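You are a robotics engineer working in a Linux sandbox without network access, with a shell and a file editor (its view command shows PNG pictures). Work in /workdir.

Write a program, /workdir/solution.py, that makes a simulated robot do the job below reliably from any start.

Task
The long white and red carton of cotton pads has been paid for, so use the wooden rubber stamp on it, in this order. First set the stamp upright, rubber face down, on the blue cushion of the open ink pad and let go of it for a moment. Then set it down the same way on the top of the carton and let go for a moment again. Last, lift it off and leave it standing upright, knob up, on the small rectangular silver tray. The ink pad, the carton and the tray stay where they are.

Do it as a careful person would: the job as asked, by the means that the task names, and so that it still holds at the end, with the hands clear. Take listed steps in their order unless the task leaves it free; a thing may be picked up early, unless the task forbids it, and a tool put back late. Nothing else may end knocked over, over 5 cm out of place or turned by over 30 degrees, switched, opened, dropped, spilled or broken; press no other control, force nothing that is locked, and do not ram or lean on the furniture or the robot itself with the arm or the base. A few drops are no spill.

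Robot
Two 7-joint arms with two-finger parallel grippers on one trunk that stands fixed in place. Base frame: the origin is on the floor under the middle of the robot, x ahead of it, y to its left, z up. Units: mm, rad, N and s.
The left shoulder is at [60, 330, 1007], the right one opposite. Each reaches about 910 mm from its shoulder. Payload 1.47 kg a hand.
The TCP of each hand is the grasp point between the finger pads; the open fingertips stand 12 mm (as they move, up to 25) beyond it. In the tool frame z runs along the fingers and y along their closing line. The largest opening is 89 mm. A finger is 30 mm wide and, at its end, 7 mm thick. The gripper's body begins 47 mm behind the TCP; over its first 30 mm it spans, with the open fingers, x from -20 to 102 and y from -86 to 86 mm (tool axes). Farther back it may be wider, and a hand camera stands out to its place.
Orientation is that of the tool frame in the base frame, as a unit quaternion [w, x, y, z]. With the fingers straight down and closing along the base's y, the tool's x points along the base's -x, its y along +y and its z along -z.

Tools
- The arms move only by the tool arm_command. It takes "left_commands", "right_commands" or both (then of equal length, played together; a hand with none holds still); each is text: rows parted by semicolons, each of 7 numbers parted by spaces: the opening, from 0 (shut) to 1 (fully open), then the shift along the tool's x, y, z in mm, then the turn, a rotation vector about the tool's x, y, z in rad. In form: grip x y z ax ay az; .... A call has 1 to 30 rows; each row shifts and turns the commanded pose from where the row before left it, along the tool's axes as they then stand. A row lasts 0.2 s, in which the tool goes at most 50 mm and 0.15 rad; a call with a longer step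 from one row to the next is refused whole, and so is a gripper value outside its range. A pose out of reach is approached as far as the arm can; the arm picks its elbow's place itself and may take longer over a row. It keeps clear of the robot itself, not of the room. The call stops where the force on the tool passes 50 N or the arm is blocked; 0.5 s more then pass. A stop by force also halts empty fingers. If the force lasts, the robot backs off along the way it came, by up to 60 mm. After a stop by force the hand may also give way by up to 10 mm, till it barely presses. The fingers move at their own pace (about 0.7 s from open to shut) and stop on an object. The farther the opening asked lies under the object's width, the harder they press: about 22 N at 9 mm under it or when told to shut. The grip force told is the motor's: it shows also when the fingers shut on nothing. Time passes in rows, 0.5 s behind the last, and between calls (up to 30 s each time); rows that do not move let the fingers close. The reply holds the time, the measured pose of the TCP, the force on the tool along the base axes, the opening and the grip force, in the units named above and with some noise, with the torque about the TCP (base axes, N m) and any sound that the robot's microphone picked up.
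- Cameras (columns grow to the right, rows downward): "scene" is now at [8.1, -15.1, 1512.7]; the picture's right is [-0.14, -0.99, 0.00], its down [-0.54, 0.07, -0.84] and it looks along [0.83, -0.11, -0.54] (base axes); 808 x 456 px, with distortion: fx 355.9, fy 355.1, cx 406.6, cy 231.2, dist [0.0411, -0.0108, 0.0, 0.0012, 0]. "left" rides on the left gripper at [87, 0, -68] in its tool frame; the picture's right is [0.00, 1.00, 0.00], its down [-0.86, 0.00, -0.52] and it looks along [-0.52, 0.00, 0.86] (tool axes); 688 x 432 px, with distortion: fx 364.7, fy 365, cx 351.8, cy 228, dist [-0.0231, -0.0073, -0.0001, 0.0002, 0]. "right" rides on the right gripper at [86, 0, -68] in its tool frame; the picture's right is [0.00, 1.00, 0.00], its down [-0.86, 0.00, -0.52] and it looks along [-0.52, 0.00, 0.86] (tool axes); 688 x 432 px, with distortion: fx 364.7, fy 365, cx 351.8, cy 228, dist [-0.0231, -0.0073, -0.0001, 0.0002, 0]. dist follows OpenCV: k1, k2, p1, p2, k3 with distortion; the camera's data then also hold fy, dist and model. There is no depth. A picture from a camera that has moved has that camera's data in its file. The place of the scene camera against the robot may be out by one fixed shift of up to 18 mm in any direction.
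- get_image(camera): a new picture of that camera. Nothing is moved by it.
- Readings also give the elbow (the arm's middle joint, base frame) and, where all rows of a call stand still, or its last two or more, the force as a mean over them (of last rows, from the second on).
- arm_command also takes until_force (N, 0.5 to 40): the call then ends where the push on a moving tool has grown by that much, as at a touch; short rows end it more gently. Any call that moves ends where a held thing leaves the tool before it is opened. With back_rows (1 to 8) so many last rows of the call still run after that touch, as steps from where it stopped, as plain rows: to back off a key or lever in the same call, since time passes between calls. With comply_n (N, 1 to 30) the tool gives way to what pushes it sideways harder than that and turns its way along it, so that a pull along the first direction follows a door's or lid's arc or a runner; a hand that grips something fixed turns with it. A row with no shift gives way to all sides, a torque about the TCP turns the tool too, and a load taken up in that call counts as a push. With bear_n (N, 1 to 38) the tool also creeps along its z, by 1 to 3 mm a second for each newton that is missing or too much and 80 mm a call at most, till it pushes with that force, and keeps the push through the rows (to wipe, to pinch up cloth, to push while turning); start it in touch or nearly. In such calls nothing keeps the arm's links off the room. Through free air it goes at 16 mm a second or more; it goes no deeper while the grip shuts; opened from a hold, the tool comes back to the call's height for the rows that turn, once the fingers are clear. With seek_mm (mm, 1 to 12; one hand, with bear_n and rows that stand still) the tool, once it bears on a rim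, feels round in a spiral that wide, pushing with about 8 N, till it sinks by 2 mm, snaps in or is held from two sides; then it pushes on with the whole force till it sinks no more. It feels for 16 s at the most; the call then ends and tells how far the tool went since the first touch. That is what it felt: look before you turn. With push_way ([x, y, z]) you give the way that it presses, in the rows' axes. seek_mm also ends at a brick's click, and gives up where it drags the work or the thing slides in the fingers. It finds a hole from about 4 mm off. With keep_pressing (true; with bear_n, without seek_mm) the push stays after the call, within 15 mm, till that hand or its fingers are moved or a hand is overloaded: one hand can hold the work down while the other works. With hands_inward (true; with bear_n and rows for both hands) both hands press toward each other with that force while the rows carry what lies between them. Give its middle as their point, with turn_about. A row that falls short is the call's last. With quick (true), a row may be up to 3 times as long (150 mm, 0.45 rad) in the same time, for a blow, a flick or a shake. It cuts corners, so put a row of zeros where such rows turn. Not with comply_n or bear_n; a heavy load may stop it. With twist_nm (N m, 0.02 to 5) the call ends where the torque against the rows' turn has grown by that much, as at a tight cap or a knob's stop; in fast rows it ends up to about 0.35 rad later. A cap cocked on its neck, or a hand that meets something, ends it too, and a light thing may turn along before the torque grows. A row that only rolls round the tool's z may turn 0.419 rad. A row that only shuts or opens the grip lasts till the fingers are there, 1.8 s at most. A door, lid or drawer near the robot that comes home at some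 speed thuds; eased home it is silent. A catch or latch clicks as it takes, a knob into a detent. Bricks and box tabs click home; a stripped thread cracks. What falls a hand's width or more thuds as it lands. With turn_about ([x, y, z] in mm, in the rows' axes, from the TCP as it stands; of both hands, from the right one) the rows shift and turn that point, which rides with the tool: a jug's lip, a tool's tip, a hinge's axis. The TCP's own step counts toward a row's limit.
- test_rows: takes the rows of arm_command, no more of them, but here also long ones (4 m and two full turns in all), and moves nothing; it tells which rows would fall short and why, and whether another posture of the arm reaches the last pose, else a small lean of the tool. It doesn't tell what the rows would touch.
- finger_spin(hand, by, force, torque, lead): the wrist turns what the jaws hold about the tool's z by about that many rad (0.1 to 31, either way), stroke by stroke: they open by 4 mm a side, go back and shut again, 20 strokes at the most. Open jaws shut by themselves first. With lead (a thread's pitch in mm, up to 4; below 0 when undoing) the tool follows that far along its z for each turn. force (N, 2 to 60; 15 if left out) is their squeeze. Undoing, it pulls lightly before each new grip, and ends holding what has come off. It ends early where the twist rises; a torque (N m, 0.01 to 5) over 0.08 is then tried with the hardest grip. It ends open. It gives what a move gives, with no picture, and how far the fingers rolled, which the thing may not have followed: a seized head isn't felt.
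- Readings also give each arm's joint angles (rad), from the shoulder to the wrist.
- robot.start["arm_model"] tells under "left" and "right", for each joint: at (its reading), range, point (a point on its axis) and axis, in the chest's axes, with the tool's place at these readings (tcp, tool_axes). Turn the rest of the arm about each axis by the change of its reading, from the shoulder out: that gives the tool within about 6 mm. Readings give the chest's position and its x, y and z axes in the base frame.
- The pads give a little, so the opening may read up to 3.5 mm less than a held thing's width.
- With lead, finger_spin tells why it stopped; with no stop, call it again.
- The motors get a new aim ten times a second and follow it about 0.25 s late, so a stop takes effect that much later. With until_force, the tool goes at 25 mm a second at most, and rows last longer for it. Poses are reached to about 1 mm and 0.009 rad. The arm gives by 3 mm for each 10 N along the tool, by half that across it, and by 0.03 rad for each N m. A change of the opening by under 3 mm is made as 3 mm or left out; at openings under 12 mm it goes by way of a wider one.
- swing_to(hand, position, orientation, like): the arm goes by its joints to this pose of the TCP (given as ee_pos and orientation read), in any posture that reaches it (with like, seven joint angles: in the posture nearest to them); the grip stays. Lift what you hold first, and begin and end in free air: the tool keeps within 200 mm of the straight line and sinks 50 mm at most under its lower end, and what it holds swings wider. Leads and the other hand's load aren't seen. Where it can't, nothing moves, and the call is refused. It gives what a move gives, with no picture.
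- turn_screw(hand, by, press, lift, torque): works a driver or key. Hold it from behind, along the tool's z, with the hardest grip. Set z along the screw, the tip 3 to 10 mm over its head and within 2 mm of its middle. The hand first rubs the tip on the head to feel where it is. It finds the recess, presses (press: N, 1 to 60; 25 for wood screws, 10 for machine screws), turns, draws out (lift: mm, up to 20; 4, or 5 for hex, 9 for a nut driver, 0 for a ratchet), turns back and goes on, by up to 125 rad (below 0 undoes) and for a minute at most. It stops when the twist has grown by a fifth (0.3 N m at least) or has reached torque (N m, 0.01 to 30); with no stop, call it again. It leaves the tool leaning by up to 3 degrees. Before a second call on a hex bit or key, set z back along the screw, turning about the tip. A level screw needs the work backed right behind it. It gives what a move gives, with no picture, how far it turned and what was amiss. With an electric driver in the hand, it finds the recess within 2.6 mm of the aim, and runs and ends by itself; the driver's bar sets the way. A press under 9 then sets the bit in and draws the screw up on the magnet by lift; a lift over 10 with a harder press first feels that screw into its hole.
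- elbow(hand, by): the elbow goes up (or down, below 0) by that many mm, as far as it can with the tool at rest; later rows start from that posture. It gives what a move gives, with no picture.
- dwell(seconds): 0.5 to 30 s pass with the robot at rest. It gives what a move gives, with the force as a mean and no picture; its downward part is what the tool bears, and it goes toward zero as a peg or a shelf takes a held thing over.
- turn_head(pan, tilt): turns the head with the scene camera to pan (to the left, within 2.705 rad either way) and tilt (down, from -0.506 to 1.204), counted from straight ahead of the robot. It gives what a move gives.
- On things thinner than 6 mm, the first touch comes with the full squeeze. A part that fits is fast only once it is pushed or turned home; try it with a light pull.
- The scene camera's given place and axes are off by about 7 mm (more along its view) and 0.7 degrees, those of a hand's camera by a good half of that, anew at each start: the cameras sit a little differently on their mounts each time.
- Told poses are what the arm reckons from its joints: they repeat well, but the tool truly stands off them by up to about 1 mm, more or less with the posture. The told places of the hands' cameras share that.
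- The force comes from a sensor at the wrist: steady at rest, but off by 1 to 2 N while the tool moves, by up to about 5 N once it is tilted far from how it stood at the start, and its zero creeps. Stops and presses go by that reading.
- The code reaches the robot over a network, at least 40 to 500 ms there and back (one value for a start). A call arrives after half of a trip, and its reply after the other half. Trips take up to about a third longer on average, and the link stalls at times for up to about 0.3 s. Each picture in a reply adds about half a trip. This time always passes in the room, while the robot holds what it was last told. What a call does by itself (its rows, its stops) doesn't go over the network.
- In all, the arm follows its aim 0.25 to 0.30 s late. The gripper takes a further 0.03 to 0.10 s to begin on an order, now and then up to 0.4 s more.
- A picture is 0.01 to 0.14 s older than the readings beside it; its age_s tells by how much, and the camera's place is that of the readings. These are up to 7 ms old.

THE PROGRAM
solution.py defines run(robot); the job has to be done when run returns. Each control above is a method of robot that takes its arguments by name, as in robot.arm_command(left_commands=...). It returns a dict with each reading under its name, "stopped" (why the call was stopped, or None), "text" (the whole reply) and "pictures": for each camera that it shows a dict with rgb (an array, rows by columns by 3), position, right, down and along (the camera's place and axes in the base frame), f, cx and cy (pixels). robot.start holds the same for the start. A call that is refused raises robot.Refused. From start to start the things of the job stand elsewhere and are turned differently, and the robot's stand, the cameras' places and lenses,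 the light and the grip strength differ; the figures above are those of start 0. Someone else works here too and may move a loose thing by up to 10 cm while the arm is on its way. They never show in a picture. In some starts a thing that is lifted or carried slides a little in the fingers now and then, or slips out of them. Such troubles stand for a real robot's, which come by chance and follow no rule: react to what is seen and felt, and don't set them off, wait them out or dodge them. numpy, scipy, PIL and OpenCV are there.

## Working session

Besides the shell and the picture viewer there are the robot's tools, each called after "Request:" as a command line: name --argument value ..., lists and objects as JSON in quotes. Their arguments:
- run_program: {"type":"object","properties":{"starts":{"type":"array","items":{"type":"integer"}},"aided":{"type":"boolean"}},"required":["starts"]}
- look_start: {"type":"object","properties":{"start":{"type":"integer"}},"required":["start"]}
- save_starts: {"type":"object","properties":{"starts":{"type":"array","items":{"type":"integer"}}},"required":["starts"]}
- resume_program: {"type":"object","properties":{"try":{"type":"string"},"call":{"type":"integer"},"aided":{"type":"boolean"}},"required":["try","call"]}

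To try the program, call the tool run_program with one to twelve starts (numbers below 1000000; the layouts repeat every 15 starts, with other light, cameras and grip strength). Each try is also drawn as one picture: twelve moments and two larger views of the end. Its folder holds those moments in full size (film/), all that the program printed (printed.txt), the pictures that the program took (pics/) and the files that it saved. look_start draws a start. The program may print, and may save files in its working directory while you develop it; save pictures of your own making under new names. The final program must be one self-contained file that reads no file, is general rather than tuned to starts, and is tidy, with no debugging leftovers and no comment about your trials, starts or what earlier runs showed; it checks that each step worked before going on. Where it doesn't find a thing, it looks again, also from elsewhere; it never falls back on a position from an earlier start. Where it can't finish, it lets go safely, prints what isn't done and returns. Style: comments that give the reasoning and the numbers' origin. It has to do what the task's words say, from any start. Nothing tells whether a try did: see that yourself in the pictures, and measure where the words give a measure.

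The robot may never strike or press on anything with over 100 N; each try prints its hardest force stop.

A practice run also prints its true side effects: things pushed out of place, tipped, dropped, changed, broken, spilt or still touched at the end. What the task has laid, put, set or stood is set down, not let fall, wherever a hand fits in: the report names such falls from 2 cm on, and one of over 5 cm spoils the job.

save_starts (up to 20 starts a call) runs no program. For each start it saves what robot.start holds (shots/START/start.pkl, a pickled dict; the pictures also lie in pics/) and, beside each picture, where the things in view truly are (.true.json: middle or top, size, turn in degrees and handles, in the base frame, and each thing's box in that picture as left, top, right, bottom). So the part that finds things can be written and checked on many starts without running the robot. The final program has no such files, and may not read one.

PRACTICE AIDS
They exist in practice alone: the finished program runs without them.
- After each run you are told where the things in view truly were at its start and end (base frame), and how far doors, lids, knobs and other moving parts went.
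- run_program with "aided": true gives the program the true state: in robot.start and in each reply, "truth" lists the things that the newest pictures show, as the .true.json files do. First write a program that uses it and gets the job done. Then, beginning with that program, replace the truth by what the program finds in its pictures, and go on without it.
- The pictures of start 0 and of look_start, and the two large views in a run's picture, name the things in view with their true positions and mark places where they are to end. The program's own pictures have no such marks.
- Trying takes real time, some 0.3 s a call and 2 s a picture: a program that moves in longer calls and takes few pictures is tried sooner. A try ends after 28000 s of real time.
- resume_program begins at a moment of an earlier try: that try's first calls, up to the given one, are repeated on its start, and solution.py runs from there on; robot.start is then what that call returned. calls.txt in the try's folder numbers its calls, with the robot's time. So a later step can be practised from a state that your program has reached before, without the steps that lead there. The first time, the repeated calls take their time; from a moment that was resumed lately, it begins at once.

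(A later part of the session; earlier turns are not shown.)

Request:
run_program --starts '[9,10,11,12,13,14,21,20,22,23]' --aided true

```text
start 9: the program ran to its end; ended at 77 s after 55 calls; force stops 0; side effects: none; picture: runs/007_start9/film.png
truly, at the start (base frame, mm): rubber stamp middle [697.0, -170.0, 839.0], turned -108.0 degrees; ink pad top [518.0, -113.0, 814.0], turned -81.0 degrees; cotton pad carton middle [682.0, -460.0, 831.0], turned -108.0 degrees; silver tray top [628.0, 391.0, 804.0], turned 76.0 degrees; ink pad middle [554.0, -107.0, 808.0], turned -81.0 degrees
truly, at the end (base frame, mm): rubber stamp middle [699.0, -166.0, 839.0], turned -113.0 degrees; ink pad top [518.0, -113.0, 814.0], turned -81.0 degrees; cotton pad carton middle [682.0, -460.0, 831.0], turned -108.0 degrees; silver tray top [628.0, 391.0, 804.0], turned 76.0 degrees; silver display tray middle [628.0, 391.0, 804.0], turned 76.0 degrees; spray bottle trigger middle [815.0, 611.0, 1025.0], turned to -0.0 degrees (shut 0.0, open 20.0)
truly, parts that move: spray bottle trigger turns from 0 (shut) to 20 (open) degrees: -0 at the start, -0 to -0 on the way, -0 at the end; punch case lid turns from 0 (shut) to 105 (open) degrees: -0 at the start, -0 to -0 on the way, -0 at the end

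start 10: the program ran to its end; ended at 118 s after 84 calls; force stops 0; side effects: none; picture: runs/007_start10/film.png
truly, at the start (base frame, mm): rubber stamp middle [564.0, -261.0, 839.0], turned 57.0 degrees; ink pad top [616.0, -103.0, 814.0], turned -105.0 degrees; cotton pad carton middle [763.0, -605.0, 831.0], turned -93.0 degrees; silver tray top [645.0, 325.0, 804.0], turned 67.0 degrees; ink pad middle [651.0, -112.0, 808.0], turned -105.0 degrees; silver display tray middle [645.0, 325.0, 804.0], turned 67.0 degrees
truly, at the end (base frame, mm): rubber stamp middle [645.0, 325.0, 843.0], turned -113.0 degrees; ink pad top [616.0, -104.0, 814.0], turned -105.0 degrees; cotton pad carton middle [763.0, -605.0, 831.0], turned -93.0 degrees; silver tray top [645.0, 325.0, 804.0], turned 67.0 degrees; silver display tray middle [645.0, 325.0, 804.0], turned 67.0 degrees
truly, parts that move: hole press ram slides from 0 (shut) to 28 (open) mm: 0 at the start, 0 to 0 on the way, 0 at the end; hole press lever turns from 0 (shut) to 123 (open) degrees: -0 at the start, -0 to -0 on the way, -0 at the end; coil winder crank turns from 0 (shut) to 360 (open) degrees: 0 at the start, 0 to 0 on the way, 0 at the end; copper wire reel turns from 0 (shut) to 360 (open) degrees: 0 at the start, 0 to 0 on the way, 0 at the end; punch guide turns from 0 (shut) to 100 (open) degrees: -0 at the start, -0 to -0 on the way, -0 at the end; ultrasonic cleaner start key slides from 0 (shut) to 2 (open) mm: -0 at the start, -0 to -0 on the way, -0 at the end

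start 11: the program ran to its end; ended at 97 s after 71 calls; force stops 0; side effects: none; picture: runs/007_start11/film.png
truly, at the start (base frame, mm): rubber stamp middle [614.0, -212.0, 839.0], turned -74.0 degrees; ink pad top [696.0, -61.0, 814.0], turned 92.0 degrees; cotton pad carton middle [768.0, -315.0, 831.0], turned -74.0 degrees; silver tray top [650.0, 189.0, 804.0], turned 164.0 degrees; silver display tray middle [650.0, 189.0, 804.0], turned 164.0 degrees; ink pad middle [660.0, -62.0, 808.0], turned 92.0 degrees
truly, at the end (base frame, mm): rubber stamp middle [647.0, 192.0, 843.0], turned -13.0 degrees; ink pad top [696.0, -60.0, 814.0], turned 92.0 degrees; cotton pad carton middle [768.0, -314.0, 831.0], turned -74.0 degrees; silver tray top [650.0, 189.0, 804.0], turned 164.0 degrees
truly, parts that move: copper wire reel turns from 0 (shut) to 360 (open) degrees: 0 at the start, 0 to 0 on the way, 0 at the end; coil winder crank turns from 0 (shut) to 360 (open) degrees: 0 at the start, 0 to 0 on the way, 0 at the end

start 12: the program ran to its end; ended at 112 s after 84 calls; force stops 0; side effects: none; picture: runs/007_start12/film.png
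truly, at the start (base frame, mm): rubber stamp middle [696.0, -108.0, 839.0], turned -13.0 degrees; ink pad top [552.0, -73.0, 814.0], turned -173.0 degrees; cotton pad carton middle [664.0, -509.0, 831.0], turned -98.0 degrees; silver tray top [633.0, 306.0, 804.0], turned 102.0 degrees; ink pad middle [557.0, -109.0, 808.0], turned -173.0 degrees
truly, at the end (base frame, mm): rubber stamp middle [634.0, 304.0, 843.0], turned 102.0 degrees; ink pad top [553.0, -74.0, 814.0], turned -173.0 degrees; cotton pad carton middle [664.0, -509.0, 831.0], turned -98.0 degrees; silver tray top [633.0, 306.0, 804.0], turned 102.0 degrees; silver display tray middle [633.0, 306.0, 804.0], turned 102.0 degrees
truly, parts that move: punch case lid turns from 0 (shut) to 105 (open) degrees: -0 at the start, -0 to -0 on the way, -0 at the end; copper wire reel turns from 0 (shut) to 360 (open) degrees: 0 at the start, 0 to 0 on the way, 0 at the end; punch guide turns from 0 (shut) to 100 (open) degrees: -0 at the start, -0 to -0 on the way, -0 at the end; coil winder crank turns from 0 (shut) to 360 (open) degrees: 0 at the start, 0 to 0 on the way, 0 at the end; ultrasonic cleaner start key slides from 0 (shut) to 2 (open) mm: -0 at the start, -0 to -0 on the way, -0 at the end

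start 13: the program ran to its end; ended at 91 s after 71 calls; force stops 0; side effects: none; picture: runs/007_start13/film.png
truly, at the start (base frame, mm): rubber stamp middle [710.0, -269.0, 839.0], turned -26.0 degrees; ink pad top [616.0, -10.0, 814.0], turned 155.0 degrees; cotton pad carton middle [629.0, -343.0, 831.0], turned 1.0 degrees; silver tray top [603.0, 181.0, 804.0], turned -107.0 degrees; ink pad middle [601.0, -43.0, 808.0], turned 155.0 degrees; silver display tray middle [603.0, 181.0, 804.0], turned -107.0 degrees
truly, at the end (base frame, mm): rubber stamp middle [603.0, 182.0, 843.0], turned 73.0 degrees; ink pad top [617.0, -10.0, 814.0], turned 155.0 degrees; cotton pad carton middle [629.0, -343.0, 831.0], turned 1.0 degrees; silver tray top [603.0, 181.0, 804.0], turned -107.0 degrees; silver display tray middle [603.0, 181.0, 804.0], turned -107.0 degrees
truly, parts that move: coil winder crank turns from 0 (shut) to 360 (open) degrees: 0 at the start, 0 to 0 on the way, 0 at the end; copper wire reel turns from 0 (shut) to 360 (open) degrees: 0 at the start, 0 to 0 on the way, 0 at the end

start 14: the program ran to its end; ended at 90 s after 71 calls; force stops 0; side effects: none; picture: runs/007_start14/film.png
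truly, at the start (base frame, mm): rubber stamp middle [660.0, -169.0, 839.0], turned 171.0 degrees; ink pad top [539.0, -131.0, 814.0], turned -172.0 degrees; cotton pad carton middle [601.0, -404.0, 831.0], turned -131.0 degrees; silver tray top [644.0, 141.0, 804.0], turned 130.0 degrees; ink pad middle [544.0, -167.0, 808.0], turned -172.0 degrees; silver display tray middle [644.0, 141.0, 804.0], turned 130.0 degrees
truly, at the end (base frame, mm): rubber stamp middle [645.0, 141.0, 843.0], turned -51.0 degrees; ink pad top [539.0, -132.0, 814.0], turned -172.0 degrees; cotton pad carton middle [601.0, -404.0, 831.0], turned -131.0 degrees; silver tray top [644.0, 141.0, 804.0], turned 130.0 degrees; ink pad middle [544.0, -167.0, 808.0], turned -172.0 degrees
truly, parts that move: coil winder crank turns from 0 (shut) to 360 (open) degrees: 0 at the start, 0 to 0 on the way, 0 at the end; punch case lid turns from 0 (shut) to 105 (open) degrees: -0 at the start, -0 to -0 on the way, -0 at the end

start 21: the program ran to its end; ended at 44 s after 33 calls; force stops 0; side effects: stamp tipped; picture: runs/007_start21/film.png
truly, at the start (base frame, mm): rubber stamp middle [618.0, -351.0, 839.0], turned 43.0 degrees; ink pad top [577.0, -17.0, 814.0], turned -65.0 degrees; cotton pad carton middle [615.0, -565.0, 831.0], turned 70.0 degrees; silver tray top [618.0, 283.0, 804.0], turned -99.0 degrees; ink pad middle [610.0, -2.0, 808.0], turned -65.0 degrees; silver display tray middle [618.0, 283.0, 804.0], turned -99.0 degrees
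truly, at the end (base frame, mm): rubber stamp middle [680.0, -312.0, 816.0], turned 87.0 degrees; ink pad top [577.0, -17.0, 814.0], turned -65.0 degrees; cotton pad carton middle [615.0, -565.0, 831.0], turned 70.0 degrees; silver tray top [618.0, 283.0, 804.0], turned -99.0 degrees; silver display tray middle [618.0, 283.0, 804.0], turned -99.0 degrees

start 20: the program ran to its end; ended at 55 s after 33 calls; force stops 0; side effects: stamp tipped; picture: runs/007_start20/film.png
truly, at the start (base frame, mm): rubber stamp middle [659.0, -349.0, 839.0], turned -100.0 degrees; ink pad top [632.0, -47.0, 814.0], turned -165.0 degrees; cotton pad carton middle [665.0, -606.0, 831.0], turned 53.0 degrees; silver tray top [655.0, 117.0, 804.0], turned -86.0 degrees; silver display tray middle [655.0, 117.0, 804.0], turned -86.0 degrees; ink pad middle [642.0, -82.0, 808.0], turned -165.0 degrees
truly, at the end (base frame, mm): rubber stamp middle [630.0, -259.0, 816.0], turned -21.0 degrees; ink pad top [632.0, -47.0, 814.0], turned -165.0 degrees; cotton pad carton middle [665.0, -606.0, 831.0], turned 53.0 degrees; silver tray top [655.0, 117.0, 804.0], turned -86.0 degrees
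truly, parts that move: coil winder crank turns from 0 (shut) to 360 (open) degrees: 0 at the start, 0 to 0 on the way, 0 at the end; copper wire reel turns from 0 (shut) to 360 (open) degrees: 0 at the start, 0 to 0 on the way, 0 at the end

start 22: the program ran to its end; ended at 121 s after 71 calls; force stops 0; side effects: none; picture: runs/007_start22/film.png
truly, at the start (base frame, mm): rubber stamp middle [596.0, 13.0, 839.0], turned -38.0 degrees; ink pad top [664.0, 284.0, 814.0], turned -72.0 degrees; cotton pad carton middle [626.0, -149.0, 831.0], turned -39.0 degrees; silver tray top [669.0, 450.0, 804.0], turned 171.0 degrees; ink pad middle [698.0, 296.0, 808.0], turned -72.0 degrees
truly, at the end (base frame, mm): rubber stamp middle [667.0, 448.0, 843.0], turned -9.0 degrees; ink pad top [664.0, 285.0, 814.0], turned -71.0 degrees; cotton pad carton middle [626.0, -149.0, 831.0], turned -39.0 degrees; silver tray top [669.0, 450.0, 804.0], turned 171.0 degrees; silver display tray middle [669.0, 450.0, 804.0], turned 171.0 degrees; ink pad middle [698.0, 296.0, 808.0], turned -71.0 degrees
truly, parts that move: spray bottle trigger turns from 0 (shut) to 20 (open) degrees: -0 at the start, -0 to -0 on the way, -0 at the end

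start 23: the program ran to its end; ended at 107 s after 71 calls; force stops 0; side effects: none; picture: runs/007_start23/film.png
truly, at the start (base frame, mm): rubber stamp middle [601.0, -294.0, 839.0], turned -169.0 degrees; ink pad top [630.0, -79.0, 814.0], turned 156.0 degrees; cotton pad carton middle [645.0, -587.0, 831.0], turned -87.0 degrees; silver tray top [667.0, 152.0, 804.0], turned -90.0 degrees; ink pad middle [615.0, -112.0, 808.0], turned 156.0 degrees; silver display tray middle [667.0, 152.0, 804.0], turned -90.0 degrees
truly, at the end (base frame, mm): rubber stamp middle [665.0, 152.0, 843.0], turned 89.0 degrees; ink pad top [630.0, -78.0, 814.0], turned 156.0 degrees; cotton pad carton middle [645.0, -587.0, 831.0], turned -87.0 degrees; silver tray top [667.0, 152.0, 804.0], turned -90.0 degrees
truly, parts that move: coil winder crank turns from 0 (shut) to 360 (open) degrees: 0 at the start, 0 to 0 on the way, 0 at the end; copper wire reel turns from 0 (shut) to 360 (open) degrees: 0 at the start, 0 to 0 on the way, 0 at the end; punch guide turns from 0 (shut) to 100 (open) degrees: -0 at the start, -0 to -0 on the way, -0 at the end; punch case lid turns from 0 (shut) to 105 (open) degrees: -0 at the start, -0 to -0 on the way, -0 at the end
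```

```bash
cd /workdir; ls; ls dev runs; cat dev/base.py; cat dev/cam.py
```

```text
dev
pics
runs
shots
solution.py
start0
dev:
aided1.py
aided1_lib.py
aided2.py
base.py
cam.py
mont.py

runs:
002_start6
003_start6
004_start6
005_start0
005_start1
005_start2
005_start3
005_start4
005_start5
005_start7
005_start8
006_start1
007_start10
007_start11
007_start12
007_start13
007_start14
007_start20
007_start21
007_start22
007_start23
007_start9
import json, pickle
import numpy as np, cv2
from scipy.spatial.transform import Rotation as Rot

def tool_axes(az, tilt):
    z = np.array([np.sin(tilt)*np.cos(az), np.sin(tilt)*np.sin(az), -np.cos(tilt)])
    x = np.array([np.cos(tilt)*np.cos(az), np.cos(tilt)*np.sin(az), np.sin(tilt)])
    return np.column_stack([x, np.cross(z, x), z])

def pose_of(r, hand):
    w, x, y, z = r[hand+'_orientation']
    return np.array(r[hand+'_ee_pos'], float), Rot.from_quat([x, y, z, w]).as_matrix()

def quat(R):
    x, y, z, w = Rot.from_matrix(R).as_quat()
    return [float(w), float(x), float(y), float(z)]

def rows_between(p0, R0, p1, R1, grip, step=45., turn=0.14, n=None):
    rv = Rot.from_matrix(R0.T @ R1).as_rotvec()
    n = n or max(1, int(np.ceil(max(np.linalg.norm(p1-p0)/step, np.linalg.norm(rv)/turn))))
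    rows = []
    R = R0
    dR = Rot.from_rotvec(rv/n).as_matrix()
    for i in range(n):
        rows.append([grip, *(R.T @ (p1-p0)/n), *(rv/n)])
        R = R @ dR
    return rows

def text(rows):
    return '; '.join(' '.join(f'{v:.4f}' for v in r) for r in rows)

class Kin:
    def __init__(self, start, hand):
        m = start['arm_model'][hand]
        C = np.array(start['chest axes']).T
        c = np.array(start['chest position'])
        self.at = np.array(m['at']); self.range = np.array(m['range'])
        self.point = np.array(m['point']) @ C.T + c
        ax = np.array(m['axis']) @ C.T
        self.axis = ax/np.linalg.norm(ax, axis=1)[:, None]
        self.tcp = C @ np.array(m['tcp']) + c
        self.R = Rot.from_matrix(C @ np.array(m['tool_axes']).T).as_matrix()
    def fk(self, q):
        R, t = np.eye(3), np.zeros(3)
        pts, axs = [], []
        turns = Rot.from_rotvec(self.axis*(np.asarray(q)-self.at)[:, None]).as_matrix()
        for p, a, T in zip(self.point, self.axis, turns):
            pts.append(R @ p + t); axs.append(R @ a)
            t = t + R @ (p - T @ p); R = R @ T
        return R @ self.tcp + t, R @ self.R, np.array(pts), np.array(axs)
    def ik(self, p, R, q0):
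        q = np.array(q0, float)
        for it in range(80):
            pp, RR, pts, axs = self.fk(q)
            e = np.r_[(p-pp)/300, Rot.from_matrix(R @ RR.T).as_rotvec()]
            if np.linalg.norm(e) < 1e-3: return q
            J = np.vstack([np.cross(axs, pp-pts).T/300, axs.T])
            dq = J.T @ np.linalg.solve(J @ J.T + 2e-3*np.eye(6), e)
            q = np.clip(q + dq*min(1, 0.3/np.abs(dq).max()), self.range[:, 0]+.05, self.range[:, 1]-.05)
        return None

class Dev:
    def __init__(self, robot):
        self.robot = robot; self.r = robot.start
        self.K = {h: Kin(robot.start, h) for h in ('left', 'right')}
        self.T = {}; self.note(robot.start); self.grip = {'left': 1., 'right': 1.}; self.n = 0
    def note(self, r):
        for t in r.get('truth', []):
            self.T[t['name'] + (' top' if 'top' in t else '')] = t
    def log(self, r, tag, hand):
        self.r = r; self.note(r)
        extra = [l for l in r['text'].split('\n') if not any(l.startswith(k) for k in ('time_s', 'left_', 'right_', 'chest', 'head', 'left joints', 'right joints'))]
        s = self.T.get('rubber stamp', {})
        print(f"{r['time_s']:6.1f} {tag} {hand} stop={r['stopped']} p={r[hand+'_ee_pos']} F={r[hand+'_ft_force']} w={r[hand+'_grip_width']} g={r[hand+'_finger_force']} q={np.round(r[hand+'_joint angles'],2).tolist()} | {s.get('centre')} {s.get('yaw')} {s.get('tilt')}", extra or '')
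    def go(self, hand, p, R=None, grip=None, step=45., tag='go', **kw):
        p0, R0 = pose_of(self.r, hand)
        if grip is not None: self.grip[hand] = grip
        rows = rows_between(p0, R0, np.array(p, float), R0 if R is None else R, self.grip[hand], step)
        for i in range(0, len(rows), 30):
            r = self.robot.arm_command(**{hand+'_commands': text(rows[i:i+30])}, **kw)
            self.log(r, tag, hand)
            if r['stopped']: break
        return r
    def jaw(self, hand, g):
        self.grip[hand] = g
        self.log(self.robot.arm_command(**{hand+'_commands': text([[g, 0, 0, 0, 0, 0, 0]])}), f'jaw {g:.2f}', hand)
    def swing(self, hand, p, R, seed=(0, -.16, 0, 1.9, 0, .87, 0)):
        q = self.K[hand].ik(np.array(p, float), R, seed)
        r = self.robot.swing_to(hand=hand, position=[float(v) for v in p], orientation=quat(R), like=[float(v) for v in q])
        self.log(r, f'swing {np.round(q,2)}', hand)
    def pic(self, cam):
        r = self.robot.get_image(camera=cam); self.note(r)
        s = self.T.get('rubber stamp', {})
        print('   pic', cam, s.get('centre'), s.get('yaw'), s.get('tilt'), [t['name'] for t in r.get('truth', [])])
        return r
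UP = np.array([0, 0, 1.])
def flat(a): return np.array([np.cos(a), np.sin(a), 0])
rad = np.radians
import json, numpy as np, cv2
def load(f):
    d=json.load(open(f[:-4]+'.json'))
    d={k:(np.array(v) if isinstance(v,list) else v) for k,v in d.items()}
    d['rgb']=cv2.imread(f)[:,:,::-1].copy()
    return d
def project(d,P):
    P=np.asarray(P,float)-d['position']
    x,y,z=P@d['right'],P@d['down'],P@d['along']
    x=x/z;y=y/z;r2=x*x+y*y;k1,k2,p1,p2,k3=d['dist']
    s=1+r2*(k1+r2*(k2+r2*k3))
    return np.stack([d['cx']+d['f']*(x*s+2*p1*x*y+p2*(r2+2*x*x)), d['cy']+d['fy']*(y*s+p1*(r2+2*y*y)+2*p2*x*y)],-1)
```

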